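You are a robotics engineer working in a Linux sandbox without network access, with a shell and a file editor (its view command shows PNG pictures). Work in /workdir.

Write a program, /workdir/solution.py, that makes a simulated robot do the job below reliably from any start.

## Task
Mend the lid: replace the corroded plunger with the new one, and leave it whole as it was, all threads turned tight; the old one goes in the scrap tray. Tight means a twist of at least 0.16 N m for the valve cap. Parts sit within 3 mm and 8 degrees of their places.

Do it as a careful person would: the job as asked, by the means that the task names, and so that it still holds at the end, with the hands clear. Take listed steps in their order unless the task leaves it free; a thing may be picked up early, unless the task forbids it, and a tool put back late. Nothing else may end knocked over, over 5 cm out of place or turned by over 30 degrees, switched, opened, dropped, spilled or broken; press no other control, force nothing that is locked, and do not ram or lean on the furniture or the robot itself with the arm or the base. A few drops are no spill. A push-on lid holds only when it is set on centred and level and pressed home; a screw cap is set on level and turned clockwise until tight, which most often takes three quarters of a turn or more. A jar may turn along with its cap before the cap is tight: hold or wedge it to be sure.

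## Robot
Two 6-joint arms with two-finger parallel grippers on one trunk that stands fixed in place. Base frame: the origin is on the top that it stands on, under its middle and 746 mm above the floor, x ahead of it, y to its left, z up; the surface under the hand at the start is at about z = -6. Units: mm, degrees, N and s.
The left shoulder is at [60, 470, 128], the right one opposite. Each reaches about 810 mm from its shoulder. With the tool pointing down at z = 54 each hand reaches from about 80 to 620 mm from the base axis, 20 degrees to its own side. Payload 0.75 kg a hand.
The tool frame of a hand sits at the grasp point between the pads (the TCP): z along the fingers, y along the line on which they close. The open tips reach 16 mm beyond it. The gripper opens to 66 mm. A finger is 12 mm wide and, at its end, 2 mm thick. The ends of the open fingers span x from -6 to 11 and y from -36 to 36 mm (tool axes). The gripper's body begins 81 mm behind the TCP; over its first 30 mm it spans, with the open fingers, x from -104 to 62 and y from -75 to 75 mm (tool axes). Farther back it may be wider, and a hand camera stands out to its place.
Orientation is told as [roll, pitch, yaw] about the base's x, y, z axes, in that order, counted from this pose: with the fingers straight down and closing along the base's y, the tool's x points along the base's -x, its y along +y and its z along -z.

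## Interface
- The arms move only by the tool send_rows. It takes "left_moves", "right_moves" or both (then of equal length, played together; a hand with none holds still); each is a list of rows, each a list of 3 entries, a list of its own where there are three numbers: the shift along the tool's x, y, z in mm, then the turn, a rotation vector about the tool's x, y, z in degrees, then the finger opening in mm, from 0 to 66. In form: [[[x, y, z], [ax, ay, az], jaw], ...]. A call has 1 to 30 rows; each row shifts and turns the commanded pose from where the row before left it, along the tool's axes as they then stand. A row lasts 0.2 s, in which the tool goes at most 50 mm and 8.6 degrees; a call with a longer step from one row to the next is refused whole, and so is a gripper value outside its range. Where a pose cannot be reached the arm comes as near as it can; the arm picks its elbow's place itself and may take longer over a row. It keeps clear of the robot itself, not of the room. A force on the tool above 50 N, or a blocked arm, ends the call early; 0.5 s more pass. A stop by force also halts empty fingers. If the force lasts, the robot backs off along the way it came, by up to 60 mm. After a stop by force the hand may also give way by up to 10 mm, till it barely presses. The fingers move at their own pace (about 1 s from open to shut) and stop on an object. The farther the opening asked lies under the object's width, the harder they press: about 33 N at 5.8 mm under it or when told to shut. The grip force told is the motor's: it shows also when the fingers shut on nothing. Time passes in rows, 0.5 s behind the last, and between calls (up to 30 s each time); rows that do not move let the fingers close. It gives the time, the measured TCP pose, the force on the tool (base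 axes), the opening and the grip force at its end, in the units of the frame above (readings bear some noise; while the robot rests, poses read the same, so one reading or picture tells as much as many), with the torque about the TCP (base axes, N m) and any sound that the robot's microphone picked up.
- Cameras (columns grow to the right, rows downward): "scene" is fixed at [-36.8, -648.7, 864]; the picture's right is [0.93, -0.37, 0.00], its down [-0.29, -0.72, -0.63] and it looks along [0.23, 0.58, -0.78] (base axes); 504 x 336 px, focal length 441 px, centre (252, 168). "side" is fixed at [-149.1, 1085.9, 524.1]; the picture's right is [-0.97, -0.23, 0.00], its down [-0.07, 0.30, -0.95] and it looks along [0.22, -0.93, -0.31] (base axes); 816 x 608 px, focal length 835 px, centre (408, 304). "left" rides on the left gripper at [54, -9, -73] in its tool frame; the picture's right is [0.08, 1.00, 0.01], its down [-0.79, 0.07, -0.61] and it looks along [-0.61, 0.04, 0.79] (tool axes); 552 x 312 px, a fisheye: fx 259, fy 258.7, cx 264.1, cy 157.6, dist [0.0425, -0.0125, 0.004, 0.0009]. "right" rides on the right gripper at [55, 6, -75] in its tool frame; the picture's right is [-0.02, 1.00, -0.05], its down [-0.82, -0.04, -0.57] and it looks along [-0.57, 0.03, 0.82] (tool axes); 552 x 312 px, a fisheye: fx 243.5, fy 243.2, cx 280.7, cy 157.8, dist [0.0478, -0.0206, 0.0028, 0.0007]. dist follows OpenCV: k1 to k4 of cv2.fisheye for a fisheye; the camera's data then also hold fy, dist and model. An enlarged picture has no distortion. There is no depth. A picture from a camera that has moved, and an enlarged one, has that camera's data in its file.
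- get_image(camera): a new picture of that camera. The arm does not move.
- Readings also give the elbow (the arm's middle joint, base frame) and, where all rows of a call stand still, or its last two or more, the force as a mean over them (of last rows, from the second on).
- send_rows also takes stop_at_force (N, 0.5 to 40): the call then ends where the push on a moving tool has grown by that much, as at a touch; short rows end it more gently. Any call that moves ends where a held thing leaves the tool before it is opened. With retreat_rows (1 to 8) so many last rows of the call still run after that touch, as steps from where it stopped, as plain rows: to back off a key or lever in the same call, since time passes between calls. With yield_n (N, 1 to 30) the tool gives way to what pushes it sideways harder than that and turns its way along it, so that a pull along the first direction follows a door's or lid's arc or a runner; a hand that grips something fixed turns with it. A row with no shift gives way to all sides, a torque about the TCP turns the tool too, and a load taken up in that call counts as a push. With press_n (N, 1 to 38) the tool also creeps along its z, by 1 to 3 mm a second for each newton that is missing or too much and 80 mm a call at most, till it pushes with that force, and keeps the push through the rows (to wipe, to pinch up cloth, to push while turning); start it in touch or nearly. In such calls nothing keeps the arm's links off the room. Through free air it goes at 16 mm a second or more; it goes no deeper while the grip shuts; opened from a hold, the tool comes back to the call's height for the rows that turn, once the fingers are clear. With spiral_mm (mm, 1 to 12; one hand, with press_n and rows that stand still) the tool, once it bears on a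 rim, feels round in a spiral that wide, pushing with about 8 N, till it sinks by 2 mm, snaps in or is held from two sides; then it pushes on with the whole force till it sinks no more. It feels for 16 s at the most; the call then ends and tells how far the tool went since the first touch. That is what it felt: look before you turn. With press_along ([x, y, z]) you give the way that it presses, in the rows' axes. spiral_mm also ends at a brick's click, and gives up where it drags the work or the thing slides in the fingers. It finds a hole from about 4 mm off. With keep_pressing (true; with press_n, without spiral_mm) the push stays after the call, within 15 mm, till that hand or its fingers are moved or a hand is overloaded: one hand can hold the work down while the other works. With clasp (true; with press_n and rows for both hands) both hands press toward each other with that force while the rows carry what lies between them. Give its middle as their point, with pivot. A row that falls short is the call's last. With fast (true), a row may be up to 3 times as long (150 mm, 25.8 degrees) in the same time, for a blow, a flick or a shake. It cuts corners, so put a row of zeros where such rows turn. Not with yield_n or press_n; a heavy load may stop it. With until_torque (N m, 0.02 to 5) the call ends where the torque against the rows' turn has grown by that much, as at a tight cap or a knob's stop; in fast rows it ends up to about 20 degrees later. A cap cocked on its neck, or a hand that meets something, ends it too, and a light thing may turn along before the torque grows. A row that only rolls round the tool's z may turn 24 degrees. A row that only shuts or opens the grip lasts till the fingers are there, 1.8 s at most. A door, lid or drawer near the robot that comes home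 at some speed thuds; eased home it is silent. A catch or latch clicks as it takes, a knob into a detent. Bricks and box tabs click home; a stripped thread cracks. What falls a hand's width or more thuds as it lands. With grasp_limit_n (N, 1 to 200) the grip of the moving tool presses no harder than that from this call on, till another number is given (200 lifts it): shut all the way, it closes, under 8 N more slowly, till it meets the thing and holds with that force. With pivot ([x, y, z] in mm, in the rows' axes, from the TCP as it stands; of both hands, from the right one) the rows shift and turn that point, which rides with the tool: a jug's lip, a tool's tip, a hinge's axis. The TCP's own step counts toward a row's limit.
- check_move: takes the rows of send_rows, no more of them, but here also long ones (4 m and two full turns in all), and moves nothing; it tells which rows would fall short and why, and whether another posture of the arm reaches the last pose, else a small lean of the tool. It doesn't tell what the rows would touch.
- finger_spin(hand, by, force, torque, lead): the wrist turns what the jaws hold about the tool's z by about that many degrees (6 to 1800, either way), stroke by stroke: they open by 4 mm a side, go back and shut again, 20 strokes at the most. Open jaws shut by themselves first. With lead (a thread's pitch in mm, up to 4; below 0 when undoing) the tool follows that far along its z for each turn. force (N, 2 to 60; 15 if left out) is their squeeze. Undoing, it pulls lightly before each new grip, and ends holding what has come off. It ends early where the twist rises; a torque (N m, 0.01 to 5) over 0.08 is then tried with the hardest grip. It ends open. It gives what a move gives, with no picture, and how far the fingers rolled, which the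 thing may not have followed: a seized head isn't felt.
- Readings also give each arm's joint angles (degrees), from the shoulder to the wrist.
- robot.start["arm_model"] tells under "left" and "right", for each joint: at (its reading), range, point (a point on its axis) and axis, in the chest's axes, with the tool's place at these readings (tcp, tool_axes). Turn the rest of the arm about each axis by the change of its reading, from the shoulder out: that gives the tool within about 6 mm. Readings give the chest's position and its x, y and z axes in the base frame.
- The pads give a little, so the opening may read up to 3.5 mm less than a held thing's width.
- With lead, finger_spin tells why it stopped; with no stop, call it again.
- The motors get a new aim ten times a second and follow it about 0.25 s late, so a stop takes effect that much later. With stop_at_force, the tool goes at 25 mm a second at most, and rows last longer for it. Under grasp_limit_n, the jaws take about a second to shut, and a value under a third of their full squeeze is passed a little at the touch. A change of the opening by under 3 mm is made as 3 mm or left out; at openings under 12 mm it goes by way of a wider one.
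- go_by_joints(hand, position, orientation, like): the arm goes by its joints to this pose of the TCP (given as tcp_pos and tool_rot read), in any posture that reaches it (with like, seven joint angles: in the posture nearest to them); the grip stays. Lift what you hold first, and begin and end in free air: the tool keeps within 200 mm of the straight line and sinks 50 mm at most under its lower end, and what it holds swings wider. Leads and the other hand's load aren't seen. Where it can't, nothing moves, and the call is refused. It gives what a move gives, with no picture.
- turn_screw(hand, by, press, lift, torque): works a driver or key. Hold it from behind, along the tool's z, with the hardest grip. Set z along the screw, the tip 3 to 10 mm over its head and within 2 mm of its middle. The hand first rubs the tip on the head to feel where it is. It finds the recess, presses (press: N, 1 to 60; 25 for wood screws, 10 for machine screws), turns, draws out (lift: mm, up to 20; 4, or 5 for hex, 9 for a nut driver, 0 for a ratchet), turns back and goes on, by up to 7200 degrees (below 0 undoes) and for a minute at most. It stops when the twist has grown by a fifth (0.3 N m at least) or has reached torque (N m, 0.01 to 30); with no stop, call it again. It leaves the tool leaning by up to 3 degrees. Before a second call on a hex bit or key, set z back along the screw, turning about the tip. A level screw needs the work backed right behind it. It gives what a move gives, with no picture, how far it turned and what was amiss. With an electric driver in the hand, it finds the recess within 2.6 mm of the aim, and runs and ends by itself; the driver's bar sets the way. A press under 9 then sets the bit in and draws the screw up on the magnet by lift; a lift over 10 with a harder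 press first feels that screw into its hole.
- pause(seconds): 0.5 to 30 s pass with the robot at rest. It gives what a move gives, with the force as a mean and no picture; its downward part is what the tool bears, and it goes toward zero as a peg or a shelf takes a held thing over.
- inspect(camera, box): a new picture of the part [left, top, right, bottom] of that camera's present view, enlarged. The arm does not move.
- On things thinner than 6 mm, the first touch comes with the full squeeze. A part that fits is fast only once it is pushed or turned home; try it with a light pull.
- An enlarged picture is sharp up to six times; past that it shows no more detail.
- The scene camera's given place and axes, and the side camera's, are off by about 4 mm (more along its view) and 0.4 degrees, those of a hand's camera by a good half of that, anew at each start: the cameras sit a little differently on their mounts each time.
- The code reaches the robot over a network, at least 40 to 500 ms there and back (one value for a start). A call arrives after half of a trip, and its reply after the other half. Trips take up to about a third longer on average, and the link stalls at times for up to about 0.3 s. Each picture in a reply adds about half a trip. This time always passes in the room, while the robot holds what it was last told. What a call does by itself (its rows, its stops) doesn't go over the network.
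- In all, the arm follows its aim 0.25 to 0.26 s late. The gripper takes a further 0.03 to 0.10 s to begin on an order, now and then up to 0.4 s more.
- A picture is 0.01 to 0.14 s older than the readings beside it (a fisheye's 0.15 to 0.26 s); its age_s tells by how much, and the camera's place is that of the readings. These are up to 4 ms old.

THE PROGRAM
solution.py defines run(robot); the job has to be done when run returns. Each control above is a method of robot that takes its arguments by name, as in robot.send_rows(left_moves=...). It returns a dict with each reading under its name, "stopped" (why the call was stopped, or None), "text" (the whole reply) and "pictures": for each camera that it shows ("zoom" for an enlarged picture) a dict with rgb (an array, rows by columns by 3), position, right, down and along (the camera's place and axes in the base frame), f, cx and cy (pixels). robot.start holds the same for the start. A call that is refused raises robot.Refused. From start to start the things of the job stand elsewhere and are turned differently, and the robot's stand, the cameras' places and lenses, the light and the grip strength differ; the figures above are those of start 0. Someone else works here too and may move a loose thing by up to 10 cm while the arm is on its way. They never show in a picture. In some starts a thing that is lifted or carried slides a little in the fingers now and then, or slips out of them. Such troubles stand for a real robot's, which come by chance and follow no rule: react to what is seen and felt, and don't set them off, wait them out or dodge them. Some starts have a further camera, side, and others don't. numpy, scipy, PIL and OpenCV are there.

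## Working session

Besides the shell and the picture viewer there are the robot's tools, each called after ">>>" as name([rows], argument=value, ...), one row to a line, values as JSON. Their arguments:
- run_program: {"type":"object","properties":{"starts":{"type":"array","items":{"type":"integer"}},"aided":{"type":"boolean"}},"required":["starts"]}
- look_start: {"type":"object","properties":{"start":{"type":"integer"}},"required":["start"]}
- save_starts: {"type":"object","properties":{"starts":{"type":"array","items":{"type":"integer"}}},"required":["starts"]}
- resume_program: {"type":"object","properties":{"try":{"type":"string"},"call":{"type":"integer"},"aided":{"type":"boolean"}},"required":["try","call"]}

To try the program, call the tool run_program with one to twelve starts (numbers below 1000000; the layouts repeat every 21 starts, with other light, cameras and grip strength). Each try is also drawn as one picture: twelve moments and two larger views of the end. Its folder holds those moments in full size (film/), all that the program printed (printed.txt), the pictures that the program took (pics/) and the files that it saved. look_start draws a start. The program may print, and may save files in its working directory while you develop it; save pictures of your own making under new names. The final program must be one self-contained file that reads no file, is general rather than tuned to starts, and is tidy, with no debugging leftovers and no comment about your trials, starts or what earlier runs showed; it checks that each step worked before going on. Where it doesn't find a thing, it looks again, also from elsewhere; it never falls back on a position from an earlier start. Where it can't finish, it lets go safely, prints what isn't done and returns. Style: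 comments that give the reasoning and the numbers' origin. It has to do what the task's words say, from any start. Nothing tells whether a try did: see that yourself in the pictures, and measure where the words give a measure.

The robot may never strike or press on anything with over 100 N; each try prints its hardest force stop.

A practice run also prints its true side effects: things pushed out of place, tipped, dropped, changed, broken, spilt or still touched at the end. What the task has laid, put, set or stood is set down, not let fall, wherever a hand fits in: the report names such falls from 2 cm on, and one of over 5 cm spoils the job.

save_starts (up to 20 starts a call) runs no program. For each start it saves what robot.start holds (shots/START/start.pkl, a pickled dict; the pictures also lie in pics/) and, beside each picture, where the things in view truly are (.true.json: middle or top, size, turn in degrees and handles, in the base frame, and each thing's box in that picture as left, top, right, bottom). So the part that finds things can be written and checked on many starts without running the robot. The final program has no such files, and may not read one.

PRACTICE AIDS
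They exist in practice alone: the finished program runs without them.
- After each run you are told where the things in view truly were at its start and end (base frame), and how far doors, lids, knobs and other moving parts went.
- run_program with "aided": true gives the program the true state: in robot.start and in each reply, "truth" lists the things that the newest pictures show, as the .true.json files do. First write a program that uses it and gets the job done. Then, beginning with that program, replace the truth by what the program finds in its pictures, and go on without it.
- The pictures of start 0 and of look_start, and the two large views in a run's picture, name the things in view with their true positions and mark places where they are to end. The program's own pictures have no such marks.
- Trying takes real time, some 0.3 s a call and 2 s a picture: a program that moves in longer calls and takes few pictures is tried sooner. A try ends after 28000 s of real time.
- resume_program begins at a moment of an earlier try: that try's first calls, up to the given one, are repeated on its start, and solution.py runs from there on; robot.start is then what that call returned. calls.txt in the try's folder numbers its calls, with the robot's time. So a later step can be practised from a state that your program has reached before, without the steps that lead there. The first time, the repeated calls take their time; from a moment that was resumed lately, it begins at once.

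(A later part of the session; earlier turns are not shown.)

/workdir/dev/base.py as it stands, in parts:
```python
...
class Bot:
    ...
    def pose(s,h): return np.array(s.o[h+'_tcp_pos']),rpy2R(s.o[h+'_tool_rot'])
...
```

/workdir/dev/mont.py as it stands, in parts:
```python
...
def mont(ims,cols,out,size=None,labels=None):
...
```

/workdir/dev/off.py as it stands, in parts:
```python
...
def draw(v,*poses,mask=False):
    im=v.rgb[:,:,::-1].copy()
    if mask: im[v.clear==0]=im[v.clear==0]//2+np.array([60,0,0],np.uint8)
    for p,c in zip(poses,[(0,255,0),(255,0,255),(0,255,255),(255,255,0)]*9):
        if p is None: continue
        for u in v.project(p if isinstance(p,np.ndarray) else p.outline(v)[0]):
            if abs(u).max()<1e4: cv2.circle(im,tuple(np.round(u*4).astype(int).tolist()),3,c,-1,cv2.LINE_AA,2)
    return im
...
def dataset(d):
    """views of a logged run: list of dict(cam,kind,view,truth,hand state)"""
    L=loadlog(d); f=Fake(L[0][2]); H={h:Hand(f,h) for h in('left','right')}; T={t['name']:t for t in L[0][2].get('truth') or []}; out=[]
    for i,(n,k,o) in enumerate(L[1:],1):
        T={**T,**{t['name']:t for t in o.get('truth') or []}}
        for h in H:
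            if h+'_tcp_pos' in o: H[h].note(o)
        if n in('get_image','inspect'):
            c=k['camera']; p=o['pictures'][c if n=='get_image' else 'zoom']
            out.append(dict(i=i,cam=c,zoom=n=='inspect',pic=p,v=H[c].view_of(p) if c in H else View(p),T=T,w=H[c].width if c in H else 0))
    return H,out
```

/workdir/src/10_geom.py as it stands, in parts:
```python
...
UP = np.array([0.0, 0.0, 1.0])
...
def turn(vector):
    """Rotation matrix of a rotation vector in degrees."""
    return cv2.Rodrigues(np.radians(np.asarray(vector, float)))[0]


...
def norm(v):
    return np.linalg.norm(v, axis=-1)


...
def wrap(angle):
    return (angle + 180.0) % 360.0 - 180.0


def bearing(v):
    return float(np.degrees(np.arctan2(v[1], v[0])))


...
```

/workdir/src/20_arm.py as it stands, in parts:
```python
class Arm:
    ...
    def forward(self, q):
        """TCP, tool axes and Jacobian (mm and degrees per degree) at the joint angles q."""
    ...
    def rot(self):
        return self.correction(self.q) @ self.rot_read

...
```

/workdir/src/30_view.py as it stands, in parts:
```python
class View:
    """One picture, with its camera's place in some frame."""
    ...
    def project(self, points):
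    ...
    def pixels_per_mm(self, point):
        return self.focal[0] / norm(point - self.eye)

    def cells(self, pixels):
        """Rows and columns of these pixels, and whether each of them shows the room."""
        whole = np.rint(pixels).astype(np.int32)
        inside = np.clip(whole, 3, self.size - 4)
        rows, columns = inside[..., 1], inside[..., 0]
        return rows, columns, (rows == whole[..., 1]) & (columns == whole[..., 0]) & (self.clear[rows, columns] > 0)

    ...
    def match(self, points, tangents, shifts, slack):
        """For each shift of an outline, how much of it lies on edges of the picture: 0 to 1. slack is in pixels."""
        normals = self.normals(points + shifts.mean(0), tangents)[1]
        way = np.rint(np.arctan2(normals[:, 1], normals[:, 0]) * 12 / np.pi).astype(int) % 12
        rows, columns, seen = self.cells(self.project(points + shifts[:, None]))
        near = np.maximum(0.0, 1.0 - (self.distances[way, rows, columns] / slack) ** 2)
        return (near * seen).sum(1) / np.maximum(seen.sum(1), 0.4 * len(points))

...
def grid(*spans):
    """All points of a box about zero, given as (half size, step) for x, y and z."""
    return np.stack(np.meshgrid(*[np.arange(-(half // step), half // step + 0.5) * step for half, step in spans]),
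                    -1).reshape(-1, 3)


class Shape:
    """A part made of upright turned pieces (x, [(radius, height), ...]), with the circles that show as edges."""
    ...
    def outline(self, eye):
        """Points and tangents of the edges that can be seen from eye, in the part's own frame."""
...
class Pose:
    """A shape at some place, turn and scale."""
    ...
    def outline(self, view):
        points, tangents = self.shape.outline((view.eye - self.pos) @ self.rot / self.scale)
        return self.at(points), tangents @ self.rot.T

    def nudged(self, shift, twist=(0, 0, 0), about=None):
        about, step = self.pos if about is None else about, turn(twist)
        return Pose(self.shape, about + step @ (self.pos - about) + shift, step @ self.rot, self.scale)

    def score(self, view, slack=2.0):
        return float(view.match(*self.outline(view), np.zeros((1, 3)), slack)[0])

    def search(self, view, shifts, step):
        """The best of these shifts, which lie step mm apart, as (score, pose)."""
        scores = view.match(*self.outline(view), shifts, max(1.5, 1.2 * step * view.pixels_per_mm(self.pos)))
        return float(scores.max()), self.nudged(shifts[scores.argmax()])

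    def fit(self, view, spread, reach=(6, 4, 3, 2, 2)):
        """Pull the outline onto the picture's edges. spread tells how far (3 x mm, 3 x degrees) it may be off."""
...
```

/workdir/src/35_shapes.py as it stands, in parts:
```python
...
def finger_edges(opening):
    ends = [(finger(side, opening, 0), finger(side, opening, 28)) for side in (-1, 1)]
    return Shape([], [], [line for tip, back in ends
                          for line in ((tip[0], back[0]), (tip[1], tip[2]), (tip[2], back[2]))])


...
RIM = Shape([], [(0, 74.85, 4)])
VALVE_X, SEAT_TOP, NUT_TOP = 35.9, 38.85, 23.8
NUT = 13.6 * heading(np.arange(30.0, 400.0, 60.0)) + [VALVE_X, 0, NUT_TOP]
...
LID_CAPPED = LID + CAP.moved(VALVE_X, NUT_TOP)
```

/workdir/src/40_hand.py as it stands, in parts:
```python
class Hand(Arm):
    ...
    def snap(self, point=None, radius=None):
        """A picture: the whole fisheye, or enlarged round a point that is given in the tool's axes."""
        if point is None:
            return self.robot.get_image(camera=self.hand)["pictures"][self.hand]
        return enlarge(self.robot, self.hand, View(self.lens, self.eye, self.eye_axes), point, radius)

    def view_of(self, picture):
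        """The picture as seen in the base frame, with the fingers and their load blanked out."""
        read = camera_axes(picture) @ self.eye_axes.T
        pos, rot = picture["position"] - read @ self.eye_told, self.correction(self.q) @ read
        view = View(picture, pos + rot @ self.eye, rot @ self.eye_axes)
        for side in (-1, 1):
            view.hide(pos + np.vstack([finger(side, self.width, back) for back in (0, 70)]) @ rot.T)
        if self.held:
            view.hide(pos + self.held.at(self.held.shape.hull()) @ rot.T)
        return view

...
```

```bash
cd /workdir && cat dev/e10.py dev/e11.py dev/e12.py dev/e9.py; cat dev/g3.py; cat dev/mont.py; cat dev/lst.py; python dev/lst.py | head -60
```

```text
def run(robot):
    robot.start={**robot.start,**robot.pause(seconds=.5)}
    r=Spy(robot); h='right'; a=Arm(r,h); a.jaw=56
    a.skew=np.array([-2.53,1.18])
    Z=lambda: r.inspect(camera=h,box=[170,20,350,200])
    try:
        p=np.array([162.2,-86.5,54.5])
        for s in range(2):
            a.spin(-152-a.roll); a.settle(p); a.fingers(0); a.push(15); show(a,'push'); r.tr(h)
            if s==0:
                print(a.spin(300,12,until_torque=.25)); show(a,'spin'); r.tr(h)
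            else:
                print(a.spin(140,12,until_torque=.25)); show(a,'spin'); r.tr(h); n=0
                for i in range(16):
                    a.spin(10,5); show(a,'spin'); r.tr(h)
                    if a.twist>.55: n+=1
                    if n>1: break
            a.push(0); show(a); a.fingers(56); show(a); Z(); r.tr(); p[2]-=1.3
    finally: r.save()
def run(robot):
    robot.start={**robot.start,**robot.pause(seconds=.5)}
    r=Spy(robot); h='right'; a=Arm(r,h); a.jaw=56
    a.skew=np.array([-2.53,1.18])
    Z=lambda: r.inspect(camera=h,box=[170,20,350,200])
    try:
        p=np.array([161,-86,49.])
        a.spin(-152-a.roll); a.settle(p); a.fingers(0); a.push(15); show(a,'push'); r.tr(h); n=0
        for i in range(30):
            a.spin(10,5); show(a,'spin'); r.tr(h)
            if a.twist>.55: n+=1
            if n>2: break
        print(r.log[-2][2]['text'])
        a.spin(-3,5); show(a)
        a.push(0); show(a); a.fingers(56); show(a); Z(); r.tr()
    finally: r.save()
def run(robot):
    robot.start={**robot.start,**robot.pause(seconds=.5)}
    r=Spy(robot); h='right'; a=Arm(r,h); a.jaw=66
    a.skew=np.array([-2.53,1.18])
    def Z(cam,X,rad):
        p=r.get_image(camera=cam)['pictures'][cam]; d=np.array(X)-p['position']; x,y,z=d@p['right'],d@p['down'],d@p['along']
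        k=np.arctan2(np.hypot(x,y),z)/np.hypot(x,y) if cam==h else 1/z
        u,v=p['cx']+p['f']*k*x,p['cy']+p['f']*k*y; w=p['f']*rad/norm(d)
        r.inspect(camera=cam,box=[int(u-w),int(max(0,v-w)),int(u+w),int(v+w)])
    try:
        a.glide([200,-260,120],60)
        for X in ([237,-186,10],[175,-200,6],[166,-87,25]):
            for pitch,back in ((0,50),(40,45)):
                yaw=100 if X[0]<200 else 50
                R=turn(yaw*UP)@turn([0,-pitch,0])@TOOL_DOWN
                q=a.inverse(np.array(X)-[4,-2,0]-R[:,2]*back+[0,0,35 if pitch else 10],R,a.q); a.command([a.q+t*(q-a.q) for t in np.linspace(0.1,1,10)],rest=2); show(a)
                Z(h,np.array(X)-[2,0,0],30)
            a.glide(a.pos*[1,1,0]+[0,0,130],yaw)
        a.glide([230,-300,230],45)
        for X in ([237,-186,10],[175,-200,6],[166,-87,25]): Z('side',X,70)
    finally: r.save()
def run(robot):
    robot.start={**robot.start,**robot.pause(seconds=.5)}
    r=Spy(robot); h='right'; a=Arm(r,h); a.jaw=0
    a.skew=np.array([-2.53,1.18])
    Z=lambda: r.inspect(camera=h,box=[170,20,350,200])
    try:
        c=np.array([162.2,-85,52.4]); yaw=75
        for off in ([1.5,0,0],):
            a.settle(c+off+[0,0,20],yaw); show(a,'over'); Z(); r.tr()
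            a.glide(c+off,yaw,step=3,gain=0); show(a,'in'); Z(); r.tr()
            if off[1]: a.glide(a.pos+[0,0,20],yaw,step=3); r.tr(h); c[:2]+=r.at('aluminium cooker lid')[:2]-[164,-53]
        a.fingers(30); a.glide(a.pos+[0,0,40],yaw,step=8); a.fingers(56); Z(); r.tr(); seat=r.at('corroded plunger')
        k=np.array([232.5,-184.5,27]); yaw=bearing(c-a.shoulder)+150-20
        a.glide(k+[0,0,65],yaw); a.settle(k+[0,0,40],yaw); Z(); a.glide(k,yaw,step=8); a.settle(k,yaw); Z(); a.fingers(0); show(a,'cap'); Z(); r.tr()
        a.glide(k+[0,0,75],yaw,step=10); yaw+=20; a.settle(c+[0,0,45],yaw); show(a); Z(); r.tr()
        d=seat-r.at('valve cap'); d[2]=0; p=a.pos+d; zs=a.pos[2]-r.truth['valve cap']['foot_top_z'][1]+52
        p[2]=zs+28; a.settle(p,yaw); show(a); Z(); r.tr()
        for z in (16,8,0,-2):
            p[2]=zs+z; a.glide(p,yaw,step=3,gain=0); show(a,'down %d'%z); Z(); r.tr()
        a.push(8); show(a,'push'); r.tr(h)
        for i in range(5):
            a.spin(60,12); show(a,'spin'); r.tr(h)
        a.push(0); show(a); a.fingers(56); show(a); Z(); r.tr()
    finally: r.save()
exec(open('dev/off.py').read())
S=pickle.load(open('shots/0/start.pkl','rb')); P,R=rd(S,'right'); p=S['pictures']['right']; ce=R.T@(p['position']-P); ca=R.T@camera_axes(p); off=np.array([2.61,-2.9,1.02])
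C=turn([-2.1,-1.5,0]); D=[]
for run,sel in (('009',None),('012',(0,1)),('013',(0,1,3,4)),('014',(2,)),('015',(0,2,12)),('016',(0,1)),('018',(4,5))):
    L=loadlog(f'runs/{run}_start0'); w=66; i=-1; T={}
    for n,k,o in L[1:]:
        w=o.get('right_gripper_width',w); T.update({t['name']:t for t in o.get('truth') or []})
        if n=='inspect' and k['camera']=='right':
            i+=1
            if sel and i not in sel or (sel is None and w<40): continue
            p=o['pictures']['zoom']; R=camera_axes(p)@ca.T; P=p['position']-R@ce; R=C@R
            v=View(p,P+R@(ce-off),R@ca)
            for s in(-1,1): v.hide(P+np.vstack([finger(s,w,0),finger(s,w,70)])@R.T)
            if w<20: v.hide(P+np.array([[x,y,z] for x in(-8,10) for y in(-8,8) for z in(0,31)])@R.T)
            kind='cap' if run in('009','016') or (run,i)==('015',12) else 'plg' if (run,i) in(('012',0),('012',1),('013',0),('013',1),('015',2)) else 'seat'
            t=T['aluminium cooker lid']; D.append([v,kind,np.array(t['centre'][:2]+[-5])-[3,-1,0],t['yaw']])
print([d[1] for d in D])
G=dict(zr=4,zb=25,rb=11,rbi=6.8,xv=-36,zv=45,rv=9,rw=11,xs=36,zh=22.5,rh=14,ph=0,zs=38.5,rs=7.3,ri=6,zp=52,zc=58); K=list(G)
def parts(g,kind):
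    g=type('g',(),g); hx=[heading(g.ph+60.*i)*g.rh+[g.xs,0,g.zh] for i in range(7)]
    pieces=[(0,[(74.85,0),(74.85,g.zr),(66,10),(52,15.5),(36,19),(0,21)]),(0,[(g.rb,21),(g.rb,g.zb)]),(g.xv,[(g.rw,g.zv-16),(g.rw,g.zv-2),(g.rv,g.zv)]),(g.xs,[(12,19),(12,g.zh),(8,g.zh+.01),(8,g.zs-1),(g.rs,g.zs)])]
    rings=[(0,74.85,4),(0,g.rb,g.zb),(0,g.rbi,g.zb),(g.xv,g.rv,g.zv)]
    if kind=='seat': rings+=[(g.xs,g.rs,g.zs),(g.xs,g.ri,g.zs)]
    if kind=='plg': rings+=[(g.xs,6,g.zp),(g.xs,7,g.zp-1.05)]; pieces+=[(g.xs,[(7,g.zp-13),(7,g.zp-1.05),(6,g.zp)])]
    if kind=='cap': rings+=[(g.xs,12,g.zc),(g.xs,1.8,g.zc)]; pieces+=[(g.xs,[(12.9,g.zc-33),(12.9,g.zc-21),(13.75,g.zc-20.9),(13.75,g.zc-3),(12,g.zc)])]
    return Shape(pieces,rings,list(zip(hx,hx[1:])))
def allpts(sh):
    a=np.linspace(0,360,60,endpoint=False); t=np.linspace(.15,.85,8)
    return np.vstack([r*heading(a)+[x,0,z] for x,r,z in sh.rings]+[p+np.outer(t,q-p) for p,q in sh.lines]),np.vstack([heading(a+90) for _ in sh.rings]+[np.tile(unit(q-p),(8,1)) for p,q in sh.lines])
def vis(sh,P,eye):
    sight=P[:,None]+unit(eye-P)[:,None]*np.geomspace(.6,70,16)[:,None]; seen=np.ones(len(P),bool)
    for x,pr in sh.pieces: seen&=(norm(sight[...,:2]-[x,0])>np.interp(sight[...,2],pr[:,1],pr[:,0],left=0,right=0)-.05).all(1)
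    return seen
G['ph']=float(sys.argv[1]); PO=[]
for v,kind,c,yaw in D:
    s,p=Pose(parts(G,kind),c,turn(yaw*UP),.94).search(v,grid((10,1),(10,1),(6,2)),1.5); p=p.fit(v,[5,5,5,1,1,3],(10,8,6,4,3)); PO.append(p)
g=np.array([G[k] for k in K],float); n=len(K)
for w in (6,5,4,3,2):
    E=[]
    for (v,kind,_,_),p in zip(D,PO):
        P,T=allpts(p.shape); e,nn,ok=v.edges_near(p.at(P),T@p.rot.T,w*v.focal[0]/700); E.append((e,nn,ok&vis(p.shape,P,(v.eye-p.pos)@p.rot/.94)))
    def f(x):
        A={k:allpts(parts(dict(zip(K,x[:n])),k))[0] for k in('cap','plg','seat')}; r=[]
        for i,(d,p,(e,nn,ok)) in enumerate(zip(D,PO,E)):
            y=x[n+6*i:n+6*i+6]; r+=[((d[0].project(p.nudged(y[:3],y[3:]).at(A[d[1]]))-e)*nn).sum(1)[ok],y[3:]]
        return np.concatenate(r+[(x[:n]-g)*.1])
    r=least_squares(f,np.r_[g,np.zeros(6*len(D))],loss='cauchy',f_scale=w/4,max_nfev=8); g=r.x[:n]; G=dict(zip(K,g))
    PO=[p.nudged(r.x[n+6*i:n+6*i+3],r.x[n+6*i+3:n+6*i+6]) for i,p in enumerate(PO)]
    for p,d in zip(PO,D): p.shape=parts(G,d[1])
    print({k:round(float(v),2) for k,v in G.items()},np.median(abs(r.fun)))
for p,d in zip(PO,D): print(d[1],p.pos,p.at([36,0,40]),np.degrees(p.rot[:2,2]),round(p.score(d[0]),2))
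mont([draw(D[i][0],PO[i],mask=True) for i in (0,-11,-8,-4,-2,-1)],3,'dev/a.png')
import cv2,numpy as np,sys
def mont(ims,cols,out,size=None,labels=None):
    if size is None: size=(max(i.shape[1] for i in ims),max(i.shape[0] for i in ims))
    t=[]
    for k,i in enumerate(ims):
        s=min(size[0]/i.shape[1],size[1]/i.shape[0])
        j=cv2.resize(i,None,fx=s,fy=s,interpolation=cv2.INTER_CUBIC if s>1 else cv2.INTER_AREA) if s!=1 else i
        c=np.zeros((size[1],size[0],3),np.uint8); j=j[:size[1],:size[0]]; c[:j.shape[0],:j.shape[1]]=j
        if labels: cv2.putText(c,str(labels[k]),(3,14),0,0.5,(0,255,255),1)
        t.append(c)
    while len(t)%cols: t.append(t[0]*0)
    cv2.imwrite(out,np.vstack([np.hstack(t[k:k+cols]) for k in range(0,len(t),cols)]))
if __name__=='__main__':
    mont([cv2.imread(f) for f in sys.argv[3:]],int(sys.argv[2]),sys.argv[1],labels=[f[-28:] for f in sys.argv[3:]])
import pickle,json,glob,numpy as np,os
def truth(i):
    th={}
    for f in glob.glob(f'shots/{i}/pics/*.true.json'):
        for t in json.load(open(f))['things']: th[t['name']]=t
    return th
if __name__=='__main__':
  for i in sorted(map(int,os.listdir('shots')),key=lambda i:(i%21,i)):
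    if not os.path.exists(f'shots/{i}/start.pkl'): continue
    s=pickle.load(open(f'shots/{i}/start.pkl','rb'))
    th=truth(i)
    g=lambda n:[int(v) for v in th[n].get('centre',th[n].get('top'))] if n in th else None
    print(i%21,i,'side' in s['pictures'],np.round(s['pictures']['scene']['position']).astype(int).tolist(),s['pictures']['scene']['rgb'].shape[:2],s['pictures']['left']['rgb'].shape[:2],'lid',g('aluminium cooker lid'),th['aluminium cooker lid']['size'][0],'cap',g('valve cap'),'pl',g('new plunger'),th.get('new plunger',{}).get('tilt'),'tray',g('scrap'),'leaf',g('lid leaflet'),[n for n in th if n not in('aluminium cooker lid','valve cap','new plunger','scrap','scrap tray','lid leaflet','vent weight','lidless cooker pot')])
0 0 True [-37, -649, 864] (336, 504) (312, 552) lid [164, -56, 12] 141.0 cap [167, -90, 33] pl [41, 125, 6] 0 tray [50, -191, -2] leaf [440, 33, 118] []
0 21 True [-5, 466, 844] (336, 504) (312, 552) lid [164, -56, 12] 141.0 cap [167, -90, 33] pl [41, 125, 6] 0 tray [50, -191, -2] leaf [440, 33, 118] []
0 42 True [57, 534, 794] (336, 504) (312, 552) lid [164, -56, 12] 141.0 cap [167, -90, 33] pl [41, 125, 6] 0 tray [50, -191, -2] leaf [440, 33, 118] []
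0 1008 True [-383, -444, 677] (336, 504) (312, 552) lid [164, -56, 12] 141.0 cap [167, -90, 33] pl [42, 125, 6] 0 tray [50, -191, -2] leaf [440, 32, 118] []
1 1 True [-258, -343, 785] (336, 504) (312, 552) lid [200, 57, 10] 140.0 cap [182, 28, 30] pl [126, -93, 4] 0 tray [58, -186, -5] leaf [415, 24, 129] []
1 22 True [-242, -477, 703] (336, 504) (312, 552) lid [200, 57, 10] 140.0 cap [182, 28, 30] pl [126, -93, 4] 0 tray [58, -186, -5] leaf [415, 24, 129] []
1 43 True [-416, -441, 576] (336, 504) (312, 552) lid [200, 57, 10] 140.0 cap [182, 28, 30] pl [126, -93, 4] 0 tray [58, -186, -5] leaf [415, 24, 129] []
1 1009 True [-275, -430, 718] (336, 504) (312, 552) lid [200, 57, 10] 140.0 cap [182, 28, 30] pl [126, -93, 4] 0 tray [58, -186, -5] leaf [415, 24, 129] []
2 2 True [-255, -189, 861] (336, 504) (312, 552) lid [190, 63, 14] 154.0 cap [186, 26, 37] pl [223, 215, 7] 0 tray [67, -163, -3] leaf [438, 39, 135] []
2 23 True [-362, -201, 812] (336, 504) (312, 552) lid [190, 63, 14] 154.0 cap [186, 26, 37] pl [223, 215, 7] 0 tray [67, -163, -3] leaf [438, 39, 135] []
2 1010 True [-502, -518, 937] (336, 504) (312, 552) lid [190, 63, 14] 154.0 cap [186, 26, 37] pl [223, 215, 7] 0 tray [67, -163, -3] leaf [438, 39, 135] []
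3 3 True [-283, 472, 570] (336, 504) (312, 552) lid [145, -26, 12] 139.0 cap [155, -58, 32] pl [91, 174, 6] 0 tray [167, -206, -2] leaf [426, 29, 129] []
3 24 True [-220, 322, 752] (336, 504) (312, 552) lid [145, -26, 12] 139.0 cap [155, -58, 32] pl [91, 174, 6] 0 tray [167, -206, -2] leaf [426, 29, 129] []
3 1011 True [-210, 378, 719] (336, 504) (312, 552) lid [145, -26, 12] 139.0 cap [155, -58, 32] pl [91, 174, 6] 0 tray [167, -206, -2] leaf [426, 29, 129] []
4 4 True [-248, -319, 812] (336, 504) (312, 552) lid [165, -47, 16] 144.0 cap [144, -75, 37] pl [145, 274, 10] 0 tray [97, -249, 1] leaf [440, -62, 124] []
4 1012 True [-214, -538, 673] (336, 504) (312, 552) lid [165, -47, 16] 144.0 cap [144, -75, 37] pl [145, 274, 10] 0 tray [97, -249, 1] leaf [440, -63, 124] []
5 5 True [-579, -509, 889] (336, 504) (312, 552) lid [185, -20, 20] 162.0 cap [209, -51, 45] pl [37, 203, 13] 0 tray [137, -199, 3] leaf [447, -33, 126] []
5 1013 True [-198, 553, 1078] (336, 504) (312, 552) lid [185, -20, 20] 162.0 cap [209, -51, 45] pl [37, 203, 13] 0 tray [137, -199, 3] leaf [447, -33, 126] []
6 6 True [-285, 480, 676] (336, 504) (312, 552) lid [172, 63, 20] 153.0 cap [179, 27, 43] pl [34, 163, 13] 0 tray [156, -190, 4] leaf [420, 64, 133] []
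6 1014 True [-148, -371, 856] (336, 504) (312, 552) lid [172, 63, 20] 153.0 cap [179, 27, 43] pl [34, 163, 13] 0 tray [156, -189, 4] leaf [420, 64, 133] ['corroded plunger']
7 7 True [-285, 439, 709] (336, 504) (312, 552) lid [164, 31, 21] 158.0 cap [148, -4, 44] pl [228, 222, 14] 0 tray [205, -185, 4] leaf [416, 195, 132] []
7 1015 True [-123, -423, 806] (336, 504) (312, 552) lid [164, 31, 21] 158.0 cap [148, -4, 44] pl [228, 222, 14] 0 tray [205, -185, 4] leaf [416, 195, 132] []
8 8 True [-35, -591, 869] (336, 504) (312, 552) lid [257, -102, 15] 154.0 cap [253, -139, 39] pl [8, -142, 9] 0 tray [185, -261, -1] leaf None []
8 29 True [-219, -507, 771] (336, 504) (312, 552) lid [257, -102, 15] 154.0 cap [253, -139, 39] pl [9, -142, 9] 0 tray [185, -261, -1] leaf None []
8 50 True [-300, -625, 780] (336, 504) (312, 552) lid [257, -102, 15] 154.0 cap [253, -139, 39] pl [8, -142, 9] 0 tray [185, -261, -1] leaf None []
9 9 True [-255, 460, 846] (336, 504) (312, 552) lid [132, 182, 18] 161.0 cap [146, 146, 41] pl [14, 322, 11] 0 tray [217, 10, 0] leaf [387, 245, 137] []
9 30 True [-128, -691, 841] (336, 504) (312, 552) lid [132, 182, 18] 161.0 cap [146, 146, 41] pl [14, 322, 11] 0 tray [217, 10, 0] leaf [387, 245, 137] []
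9 51 True [-243, 364, 918] (336, 504) (312, 552) lid [132, 182, 18] 161.0 cap [146, 146, 41] pl [14, 322, 11] 0 tray [217, 10, 0] leaf [387, 245, 137] []
10 10 True [-250, -515, 780] (336, 504) (312, 552) lid [199, -66, 19] 144.0 cap [176, -92, 40] pl [256, 59, 12] 0 tray [133, -298, 4] leaf [455, -88, 122] []
11 11 True [-527, 613, 885] (336, 504) (312, 552) lid [213, 19, 13] 151.0 cap [187, -6, 35] pl [115, 149, 6] 0 tray [148, -198, -3] leaf [502, 103, 127] []
12 12 True [-325, 705, 667] (336, 504) (312, 552) lid [125, -152, 16] 147.0 cap [128, -188, 37] pl [108, 214, 12] 0 tray [179, -324, 0] leaf [483, -40, 134] []
12 33 True [-243, -460, 957] (336, 504) (312, 552) lid [125, -152, 16] 147.0 cap [128, -188, 37] pl [108, 214, 12] 0 tray [179, -324, 0] leaf None []
12 54 True [-236, -400, 946] (336, 504) (312, 552) lid [125, -152, 16] 147.0 cap [128, -188, 37] pl [108, 214, 12] 0 tray [179, -324, 0] leaf [483, -40, 134] []
13 13 True [-371, 490, 743] (336, 504) (312, 552) lid [179, 93, 11] 151.0 cap [208, 71, 33] pl [85, 287, 5] 0 tray [166, -203, -5] leaf [457, 42, 119] []
14 14 True [-335, 672, 1118] (336, 504) (312, 552) lid [164, 88, 16] 162.0 cap [126, 81, 40] pl [86, 285, 9] 0 tray [131, -157, -1] leaf [436, 54, 135] []
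15 15 True [-123, 754, 920] (336, 504) (312, 552) lid [214, -45, 18] 160.0 cap [212, -83, 42] pl [101, 172, 11] 0 tray [106, -254, 0] leaf [418, -84, 122] []
16 16 True [-277, -494, 589] (336, 504) (312, 552) lid [199, 105, 13] 154.0 cap [180, 73, 37] pl [266, 307, 7] 0 tray [67, -126, -4] leaf [433, 138, 126] []
17 17 True [-434, 410, 588] (336, 504) (312, 552) lid [209, 17, 10] 146.0 cap [236, -5, 31] pl [30, 105, 4] 0 tray [169, -190, -5] leaf [435, 173, 124] []
18 18 True [-145, 572, 906] (336, 504) (312, 552) lid [145, 98, 12] 145.0 cap [136, 65, 33] pl [18, 136, 5] 0 tray [91, -180, -4] leaf [366, 78, 121] []
```

View /workdir/start0/pics/000_scene.png

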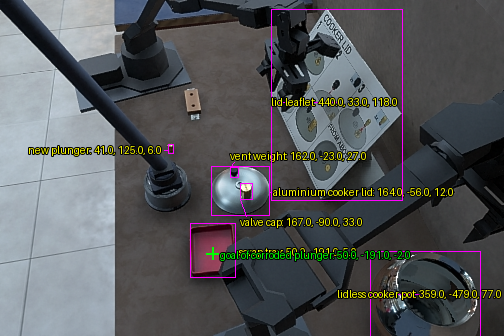

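```bash
cd /workdir && cat > /tmp/v.py <<'E'
exec(open('dev/off.py').read())
H,D=dataset('runs/019_start2')
for d in D: print(d['i'],d['cam'],d['zoom'],d['v'].size,d['v'].focal, round(d['v'].pixels_per_mm(np.array([150,0,0])),2))
mont([draw(d['v'],mask=True) for d in D],5,'dev/a.png',size=(380,380))
print(D[0]['T'])
E
python /tmp/v.py
```

```text
5 scene False [504 336] [354.2 354.2] 0.37
6 scene True [504 336] [1026. 1026.] 1.06
7 scene True [504 336] [1062.6 1062.6] 1.1
8 scene True [504 336] [1144.3 1144.3] 1.18
9 scene True [504 336] [1122.8 1122.8] 1.16
10 scene True [504 336] [1122.8 1122.8] 1.16
11 scene True [504 336] [1214.4 1214.4] 1.25
13 left False [552 312] [260.1 259.7] 0.57
14 left True [552 552] [341.6 341.6] 0.75
17 left True [552 552] [420.2 420.2] 1.42
19 left True [552 552] [741.4 741.4] 3.22
20 left True [552 552] [486.8 486.8] 2.12
24 left True [552 552] [758.4 758.4] 2.1
26 left True [552 552] [426. 426.] 1.82
27 left True [552 552] [486.8 486.8] 2.08
31 right False [552 312] [237.  236.7] 0.53
32 right True [552 552] [383.9 383.9] 0.86
34 right True [552 552] [797.2 797.2] 2.6
36 right True [552 552] [425.7 425.7] 2.34
37 right True [552 552] [493. 493.] 2.71
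{'aluminium cooker lid': {'name': 'aluminium cooker lid', 'centre': [190.0, 63.0, 14.0], 'size': [154.0, 154.0, 41.0], 'yaw': -97.0, 'tilt': 0, 'foot_top_z': [-7.0, 35.0]}, 'vent weight': {'name': 'vent weight', 'centre': [195.0, 99.0, 30.0], 'size': [23.0, 23.0, 22.0], 'yaw': -97.0, 'tilt': 0, 'foot_top_z': [19.0, 41.0]}, 'new plunger': {'name': 'new plunger', 'centre': [223.0, 215.0, 7.0], 'size': [14.0, 14.0, 28.0], 'yaw': -101.0, 'tilt': 0, 'foot_top_z': [-7.0, 21.0]}, 'valve cap': {'name': 'valve cap', 'centre': [186.0, 26.0, 37.0], 'size': [29.0, 29.0, 34.0], 'yaw': 116.0, 'tilt': 0, 'foot_top_z': [20.0, 54.0]}, 'scrap': {'name': 'scrap', 'top': [67.0, -163.0, -3.0], 'size': [109.0, 90.0], 'yaw': -103.0}, 'lid leaflet': {'name': 'lid leaflet', 'centre': [438.0, 39.0, 135.0], 'size': [447.0, 205.0, 282.0], 'yaw': -110.0, 'tilt': 0, 'foot_top_z': [-7.0, 276.0]}, 'scrap tray': {'name': 'scrap tray', 'centre': [67.0, -163.0, 4.0], 'size': [115.0, 96.0, 21.0], 'yaw': -103.0, 'tilt': 0, 'foot_top_z': [-7.0, 14.0]}, 'lidless cooker pot': {'name': 'lidless cooker pot', 'centre': [376.0, -412.0, 77.0], 'size': [210.0, 190.0, 168.0], 'yaw': -80.0, 'tilt': 0, 'foot_top_z': [-7.0, 161.0]}}
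```

View /workdir/dev/a.png

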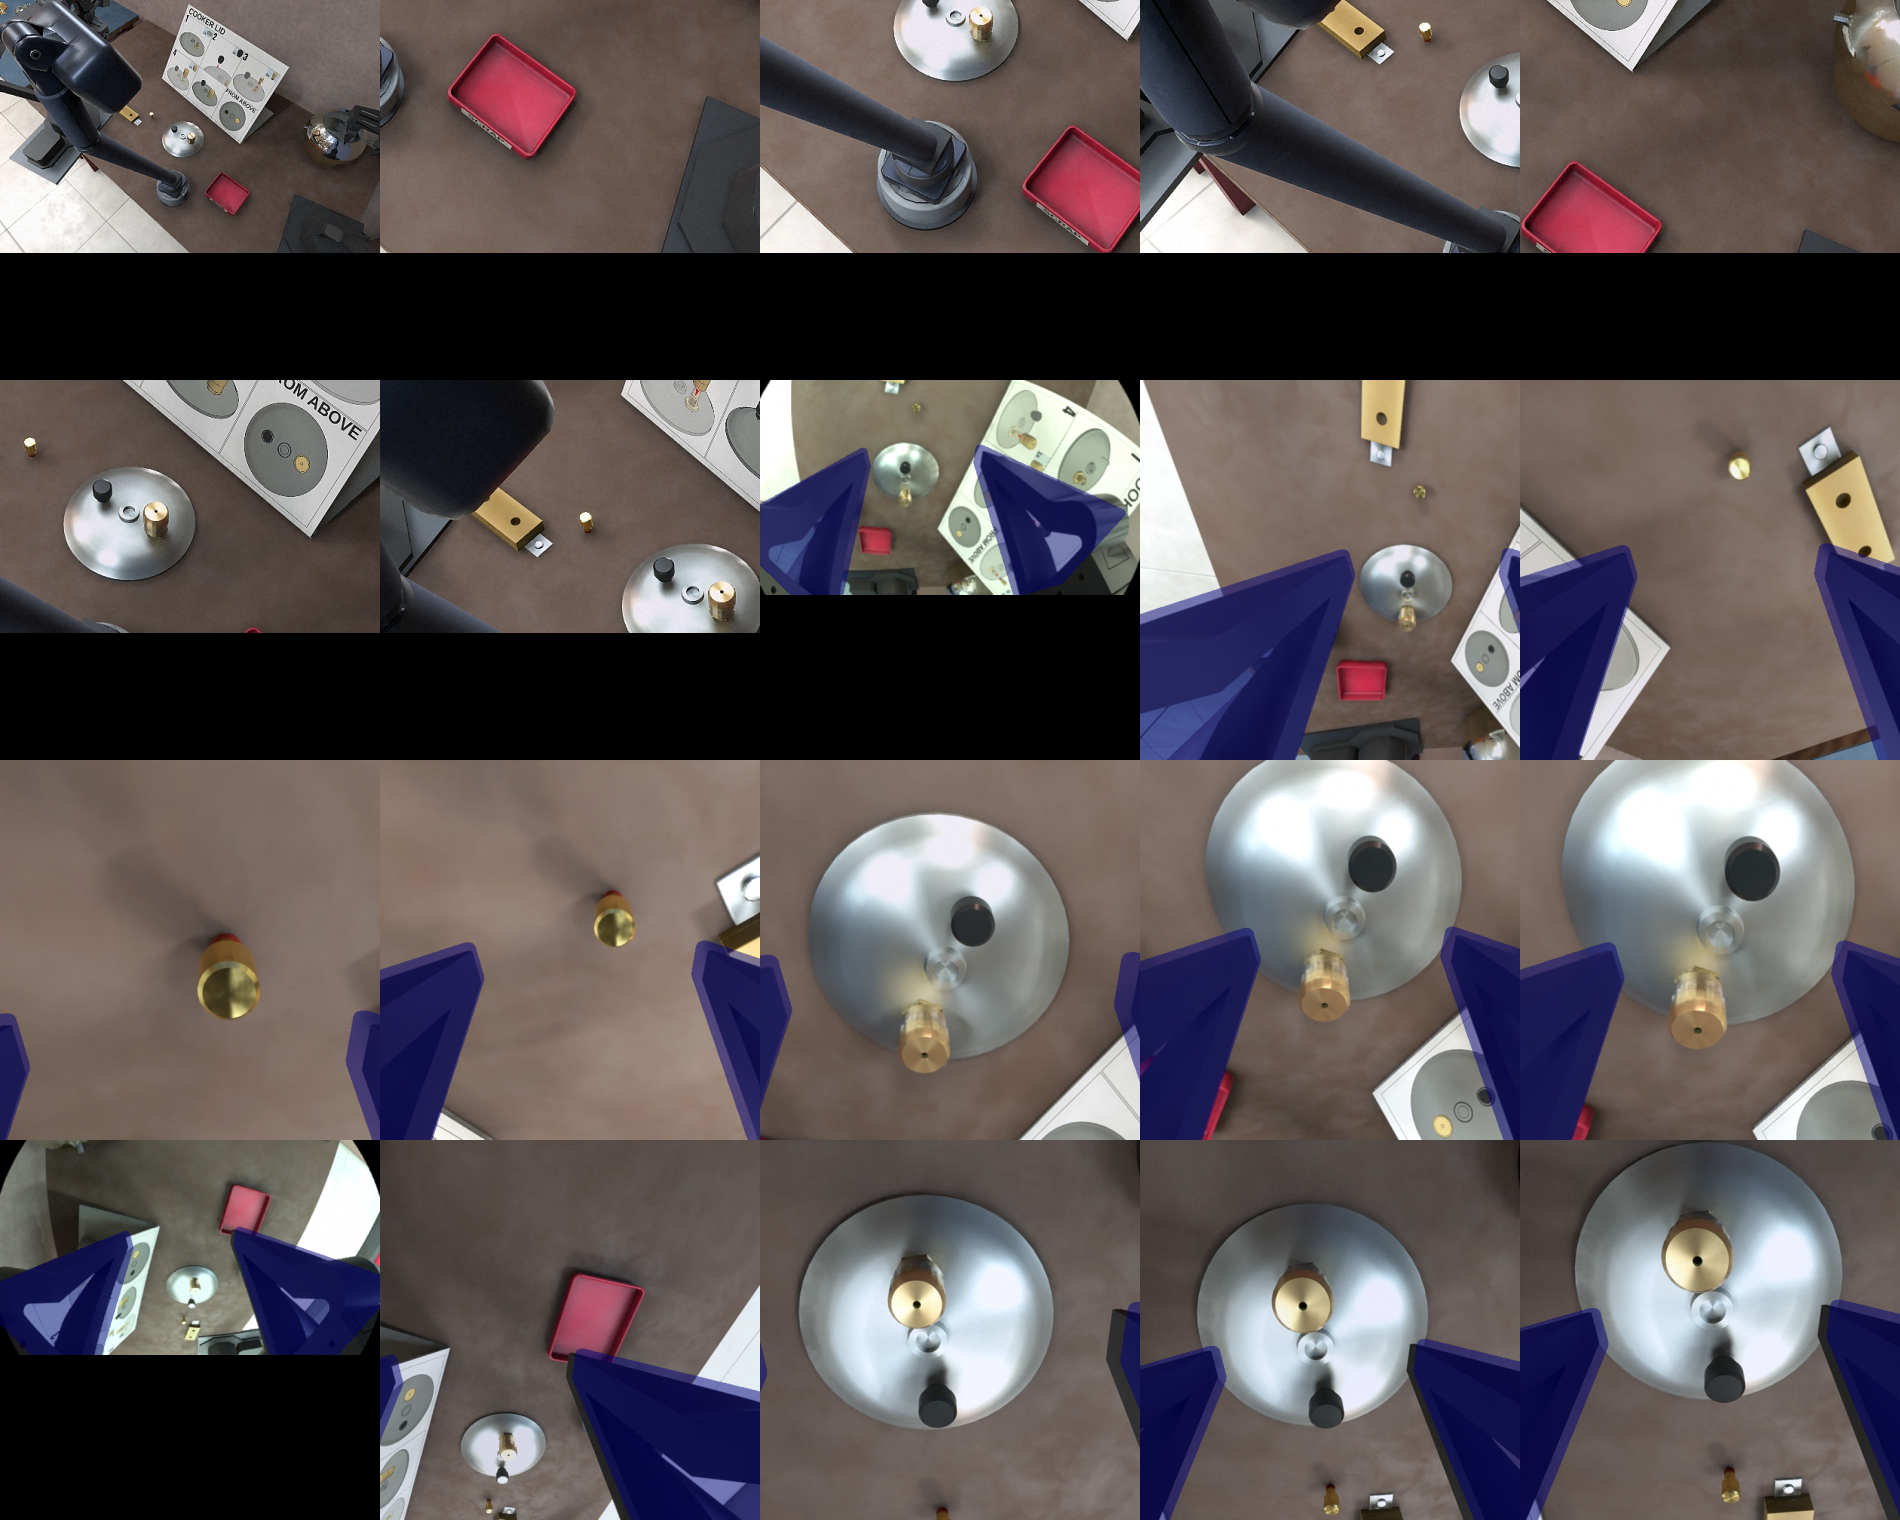

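```bash
cd /workdir && python - <<'E'
import re
s=open('src/30_view.py').read()
s=s.replace('''    def score(self, view, slack=2.0):''','''    def slid(self, eye, ratio):
        """The pose that looks the same from eye but is larger and farther by this ratio."""
        return Pose(self.shape, eye + ratio * (self.pos - eye), self.rot, self.scale * ratio)

    def score(self, view, slack=2.0):''')
open('src/30_view.py','w').write(s)
s=open('src/40_hand.py').read()
s=s.replace('''    def view_of(self, picture):''','''    def calibrate(self):
        """The camera sits some millimetres off its given place: measure it against the open fingers."""
        view = View(self.snap([3, 0, 10], 48), self.eye_told, self.eye_axes)
        fingers = Pose(finger_edges(self.width), np.zeros(3), np.eye(3), 1.0)
        fingers = fingers.search(view, grid((9, 1), (8, 1), (10, 2)), 1.0)[1].fit(view, [3, 3, 3, 0, 0, 0])
        if fingers.score(view) > 0.5:
            self.eye = self.eye_told - fingers.pos
        return fingers.score(view)

    def view_of(self, picture):''')
open('src/40_hand.py','w').write(s)
s=open('dev/off.py').read()
s=s.replace("""    for i,(n,k,o) in enumerate(L[1:],1):
        T=""","""    for h in H:
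        for n,k,o in L[::-1]:
            if n=='inspect' and k['camera']==h:
                sn=H[h].snap; H[h].snap=lambda *a,o=o:o['pictures']['zoom']; H[h].cal=H[h].calibrate(); H[h].snap=sn; break
    for i,(n,k,o) in enumerate(L[1:],1):
        T=""").replace("w=H[c].width if c in H else 0)","w=H[c].width if c in H else 0,q=H[c].q if c in H else 0)")
s+='''
RUNS=[1,2,3,4,5,6,7,8,9,10,12,17]
import time
'''
open('dev/off.py','w').write(s)
E
cat > src/45_find.py <<'E'
def peaks(scores, places, apart, count):
    """Indices of the best places, no two of them nearer than apart."""
    scores, best = scores.copy(), []
    while len(best) < count and scores.max() > 0:
        best.append(scores.argmax())
        scores[norm(places - places[best[-1]]) < apart] = 0
    return best


def rims(view, middle, half, scales):
    """Places on the table within half (x, y) of middle where the picture shows a circle like the lid's rim."""
    shifts = grid((half[0], 4), (half[1], 4), (0, 1))
    poses = [Pose(RIM, middle, np.eye(3), scale) for scale in scales]
    slack = max(2.0, 5 * view.pixels_per_mm(middle))
    scores = np.array([view.match(*(part[::3] for part in pose.outline(view)), shifts, slack) for pose in poses])
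    return [poses[scores[:, i].argmax()].nudged(shifts[i]) for i in peaks(scores.max(0), shifts, 50, 3)]


def lid_on(view, rim, shape):
    """The whole lid fitted onto a rim, as (score, pose). The score counts the rim and the fittings alike."""
    rim = rim.search(view, grid((8, 1), (8, 1), (0, 1)), 3.0)[1]
    rim = rim.fit(view, [100, 100, 100, 2, 2, 0], (12, 9, 6, 4, 3))
    fittings = Shape(shape.pieces, shape.rings[1:], shape.lines)
    turned = [Pose(fittings, rim.pos, rim.rot @ turn(yaw * UP), rim.scale) for yaw in range(0, 360, 4)]
    lid = max(turned, key=lambda pose: pose.score(view, 2.5 * view.pixels_per_mm(rim.pos)))
    lid = lid.as_(shape).fit(view, [20, 20, 20, 2, 2, 5])
    return min(lid.as_(RIM).score(view), lid.as_(fittings).score(view)), lid


E
python - <<'E'
s=open('/workdir/src/30_view.py').read()
s=s.replace('''    def slid(self''','''    def as_(self, shape):
        return Pose(shape, self.pos, self.rot, self.scale)

    def slid(self''')
open('/workdir/src/30_view.py','w').write(s)
E
cat > /tmp/v.py <<'E'
exec(open('dev/off.py').read())
for k in RUNS:
    H,D=dataset(f'runs/019_start{k}'); T=D[0]['T']; L=T['aluminium cooker lid']; c=np.array(L['centre'][:2]+L['foot_top_z'][:1]); s0=L['size'][0]/150
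    t=time.time(); R=rims(D[0]['v'],np.array([200,0,-6.]),(220,400),(.9,.95,1,1.05,1.1)); t=time.time()-t
    v=min(D[1:7],key=lambda d:abs((d['v'].project(c)-d['v'].size/2)/d['v'].size).max())['v']
    t2=time.time(); sc,p=lid_on(v,R[0],LID_CAPPED); t2=time.time()-t2; p=p.slid(v.eye,(-6-v.eye[2])/(p.pos[2]-v.eye[2]))
    print(k,'%.1f %.1f'%(t,t2),[int(norm(r.pos-c)) for r in R],'sc %.2f'%sc,p.pos-c,'s%%%.2f'%(100*(p.scale/s0-1)),'yaw %.0f'%wrap(bearing(p.rot[:,0])-L['yaw']),'cal',round(H['left'].cal,2),round(H['right'].cal,2))
    for h in H:
        E=[d for d in D if d['cam']==h][-3:-1]; o=[]
        try:
          for d in E:
            v=d['v']; sc,q=max((lid_on(v,r,LID_CAPPED) for r in rims(v,p.pos,(40,40),[p.scale])[:1]),key=lambda a:a[0]); o.append((sc,q,v))
          tilt=[np.degrees(np.cross(q.rot[:,2],UP)) for _,q,_ in o]; C=turn(np.mean(tilt,0))
          P=[H[h].forward(d['q'])[0] for d in E]; e=[a+C@(v.eye-a) for a,(_,_,v) in zip(P,o)]; dd=[C@(q.pos-v.eye) for _,q,v in o]
          r=-(e[0]-e[1])@(dd[0]-dd[1])/norm(dd[0]-dd[1])**2
          print('     ',h,[round(a[0],2) for a in o],tilt[0][:2],tilt[1][:2],'s%%%.2f'%(100*(r*p.scale/s0-1)),'res',e[0]-e[1]+r*(dd[0]-dd[1]),e[1]+r*dd[1]-c)
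        except Exception as ex: print('   ',h,repr(ex))
E
python /tmp/v.py
```

```text
1 0.5 0.2 [5, 238, 220] sc 0.71 [-4.33 -3.29  3.  ] s%-0.15 yaw 1 cal 0.9 0.96
      left [0.67, 0.72] [-1.11  1.82] [-1.08  1.68] s%0.78 res [-0.04 -0.59  0.3 ] [ 0.19 -1.69  0.64]
      right [0.7, 0.72] [0.31 1.48] [0.23 1.5 ] s%0.64 res [-0.04  0.21  0.1 ] [-0.72  2.57  0.14]
2 0.5 0.2 [6, 229, 200] sc 0.77 [-5.58  0.11  1.  ] s%1.18 yaw 0 cal 0.81 0.94
      left [0.58, 0.63] [ 0.23 -3.27] [ 0.53 -3.07] s%0.74 res [-0.72  0.14 -0.2 ] [-0.51  2.79  2.9 ]
      right [0.69, 0.72] [1.18 2.48] [1.08 2.52] s%0.48 res [0.43 1.28 0.75] [ 2.36  1.15 -2.62]
3 0.5 0.2 [6, 214, 141] sc 0.67 [-0.01 -5.91  1.  ] s%0.84 yaw 0 cal 0.86 0.82
      left [0.6, 0.66] [0.28 2.44] [0.43 2.46] s%0.47 res [ 1.07 -0.14  0.13] [-1.17 -4.4   3.17]
      right [0.78, 0.81] [1.36 2.54] [1.2  2.47] s%0.77 res [ 2.45 -0.84 -0.38] [ 3.26 -0.4   0.63]
4 0.4 0.2 [5, 267, 180] sc 0.61 [ 2.76  1.57 -3.  ] s%0.95 yaw -0 cal 0.78 0.94
      left [0.6, 0.69] [1.86 4.05] [2.08 4.  ] s%0.06 res [4.33 0.38 0.29] [ -6.79 -14.35   1.53]
      right [0.79, 0.77] [-0.42 -0.  ] [-0.52  0.  ] s%0.19 res [-1.93  0.45  0.06] [-1.82  1.26  0.54]
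5 0.5 0.3 [5, 192, 237] sc 0.61 [-0.18  5.59 -4.  ] s%1.26 yaw 2 cal 0.91 0.91
      left [0.56, 0.61] [-0.05 -1.63] [ 0.06 -1.64] s%0.44 res [-3.1 -0.1 -0.4] [-1.3   1.46  2.76]
      right [0.76, 0.78] [-0.16  2.22] [-0.23  2.12] s%0.60 res [ 3.07 -0.13  0.54] [-0.9   5.12  0.6 ]
6 0.4 0.3 [7, 267, 228] sc 0.68 [ 2.2  -2.11 -6.  ] s%2.25 yaw 1 cal 0.91 0.95
      left [0.64, 0.57] [1.82 2.73] [2.29 2.71] s%1.66 res [ 0.42 -1.08  0.62] [ -8.7  -13.41  -0.86]
      right [0.73, 0.74] [-1.97 -0.23] [-2.08 -0.22] s%1.06 res [2.28 0.11 0.45] [-5.32  8.02 -0.99]
7 0.4 0.3 [10, 233, 150] sc 0.58 [ 5.02 -9.64 -6.  ] s%1.00 yaw 1 cal 0.97 0.96
      left [0.74, 0.77] [ 1.83 -6.43] [ 2.01 -6.13] s%0.48 res [-1.95  0.1  -0.24] [-5.34  2.77  0.66]
      right [0.74, 0.77] [ 1.93 -0.39] [ 1.9  -0.34] s%0.16 res [-3.32  0.69  0.08] [ 4.64 -6.94  0.17]
8 0.4 0.3 [3, 332, 272] sc 0.64 [ 2.5  -0.74 -1.  ] s%0.51 yaw -0 cal 0.89 0.88
      left [0.72, 0.61] [0.2  1.73] [0.62 1.91] s%1.02 res [-1.44 -1.2   0.38] [-4.52 -7.81  2.57]
      right [0.15, 0.15] [1.44 3.14] [1.23 3.17] s%1.50 res [  3.45 -10.28  -5.28] [  4.08 -11.55  -5.91]
9 0.5 0.3 [7, 305, 200] sc 0.55 [ 3.31 -7.53 -2.  ] s%1.02 yaw 0 cal 0.93 0.87
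      left [0.69, 0.24] [-1.24 -0.34] [1.45 1.4 ] s%-10.16 res [-13.52  -5.16  21.17] [-6.81 45.47  7.37]
      right [0.84, 0.8] [1.14 2.96] [1.09 3.08] s%0.04 res [5.7  0.76 0.7 ] [ 9.87  2.99 -3.09]
10 0.4 0.2 [11, 227, 235] sc 0.68 [ 1.21 11.18 -5.  ] s%2.10 yaw 1 cal 0.92 0.93
      left [0.57, 0.68] [-1.82 -1.31] [-1.52 -1.31] s%0.61 res [-3.28 -1.89  0.38] [2.79 3.11 1.51]
      right [0.63, 0.66] [0.61 2.29] [0.56 2.33] s%0.54 res [ 3.51 -0.08  0.63] [ 2.24  4.05 -1.37]
12 0.4 0.3 [5, 193, 203] sc 0.20 [-5.76  2.57 -3.  ] s%7.15 yaw 11 cal 0.95 0.93
      left [0.69, 0.72] [-1.78  1.02] [-1.55  1.31] s%0.34 res [-7.57  0.36  0.  ] [-3.7   9.38  4.66]
      right [0.67, 0.66] [0.27 3.66] [-0.17  3.27] s%0.18 res [-0.45 -0.4  -0.22] [-0.35  0.89 -1.9 ]
17 0.4 0.3 [9, 394, 332] sc 0.63 [ 5.95 -4.44  3.  ] s%0.81 yaw -0 cal 0.91 0.84
      left [0.65, 0.69] [-0.98 -4.84] [-0.78 -4.68] s%0.27 res [ 0.07 -0.17  0.1 ] [ 3.4  11.58  0.98]
      right [0.72, 0.74] [-0.45  3.02] [-0.4   2.97] s%0.33 res [ 4.75 -2.78 -0.24] [0.16 4.63 3.66]
```

```bash
cd /workdir && python - <<'E'
s=open('src/35_shapes.py').read()
for a,b in (('74.85','75.2'),('35.9, 38.85, 23.8','36.0, 39.0, 24.0'),('35.9','36'),('32.9','33'),('24.9','25'),('45.1','45.3'),('23.81','24.01'),('37.9','38'),('12.9','13'),('6.85','6.9'),('7.06','7.1')): s=s.replace(a,b)
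open('src/35_shapes.py','w').write(s)
E
cat > /tmp/v.py <<'E'
exec(open('dev/off.py').read())
ims=[];lab=[]
for k in RUNS:
    H,D=dataset(f'runs/019_start{k}')
    for j,d in enumerate(D):
        v=d['v']; t=d['T']['new plunger']; c=np.array(t['centre'])
        if not d['zoom']: continue
        u=v.project(c)
        if (c-v.eye)@v.axes[:,2]<0 or not v.cells(u)[2] or (u<15).any() or (u>v.size-15).any(): continue
        r=int(v.pixels_per_mm(c)*(25 if d['cam']=='scene' else 22+.06*norm(c-v.eye)))
        ims.append(cv2.getRectSubPix(v.rgb[:,:,::-1].copy(),(2*r,2*r),tuple(u.tolist()))); lab.append(f"{k}.{j}{d['cam'][0]} {v.pixels_per_mm(c):.1f}")
print(len(ims)); mont(ims,14,'dev/a.png',size=(136,136),labels=lab)
E
python /tmp/v.py
```

```text
91
```

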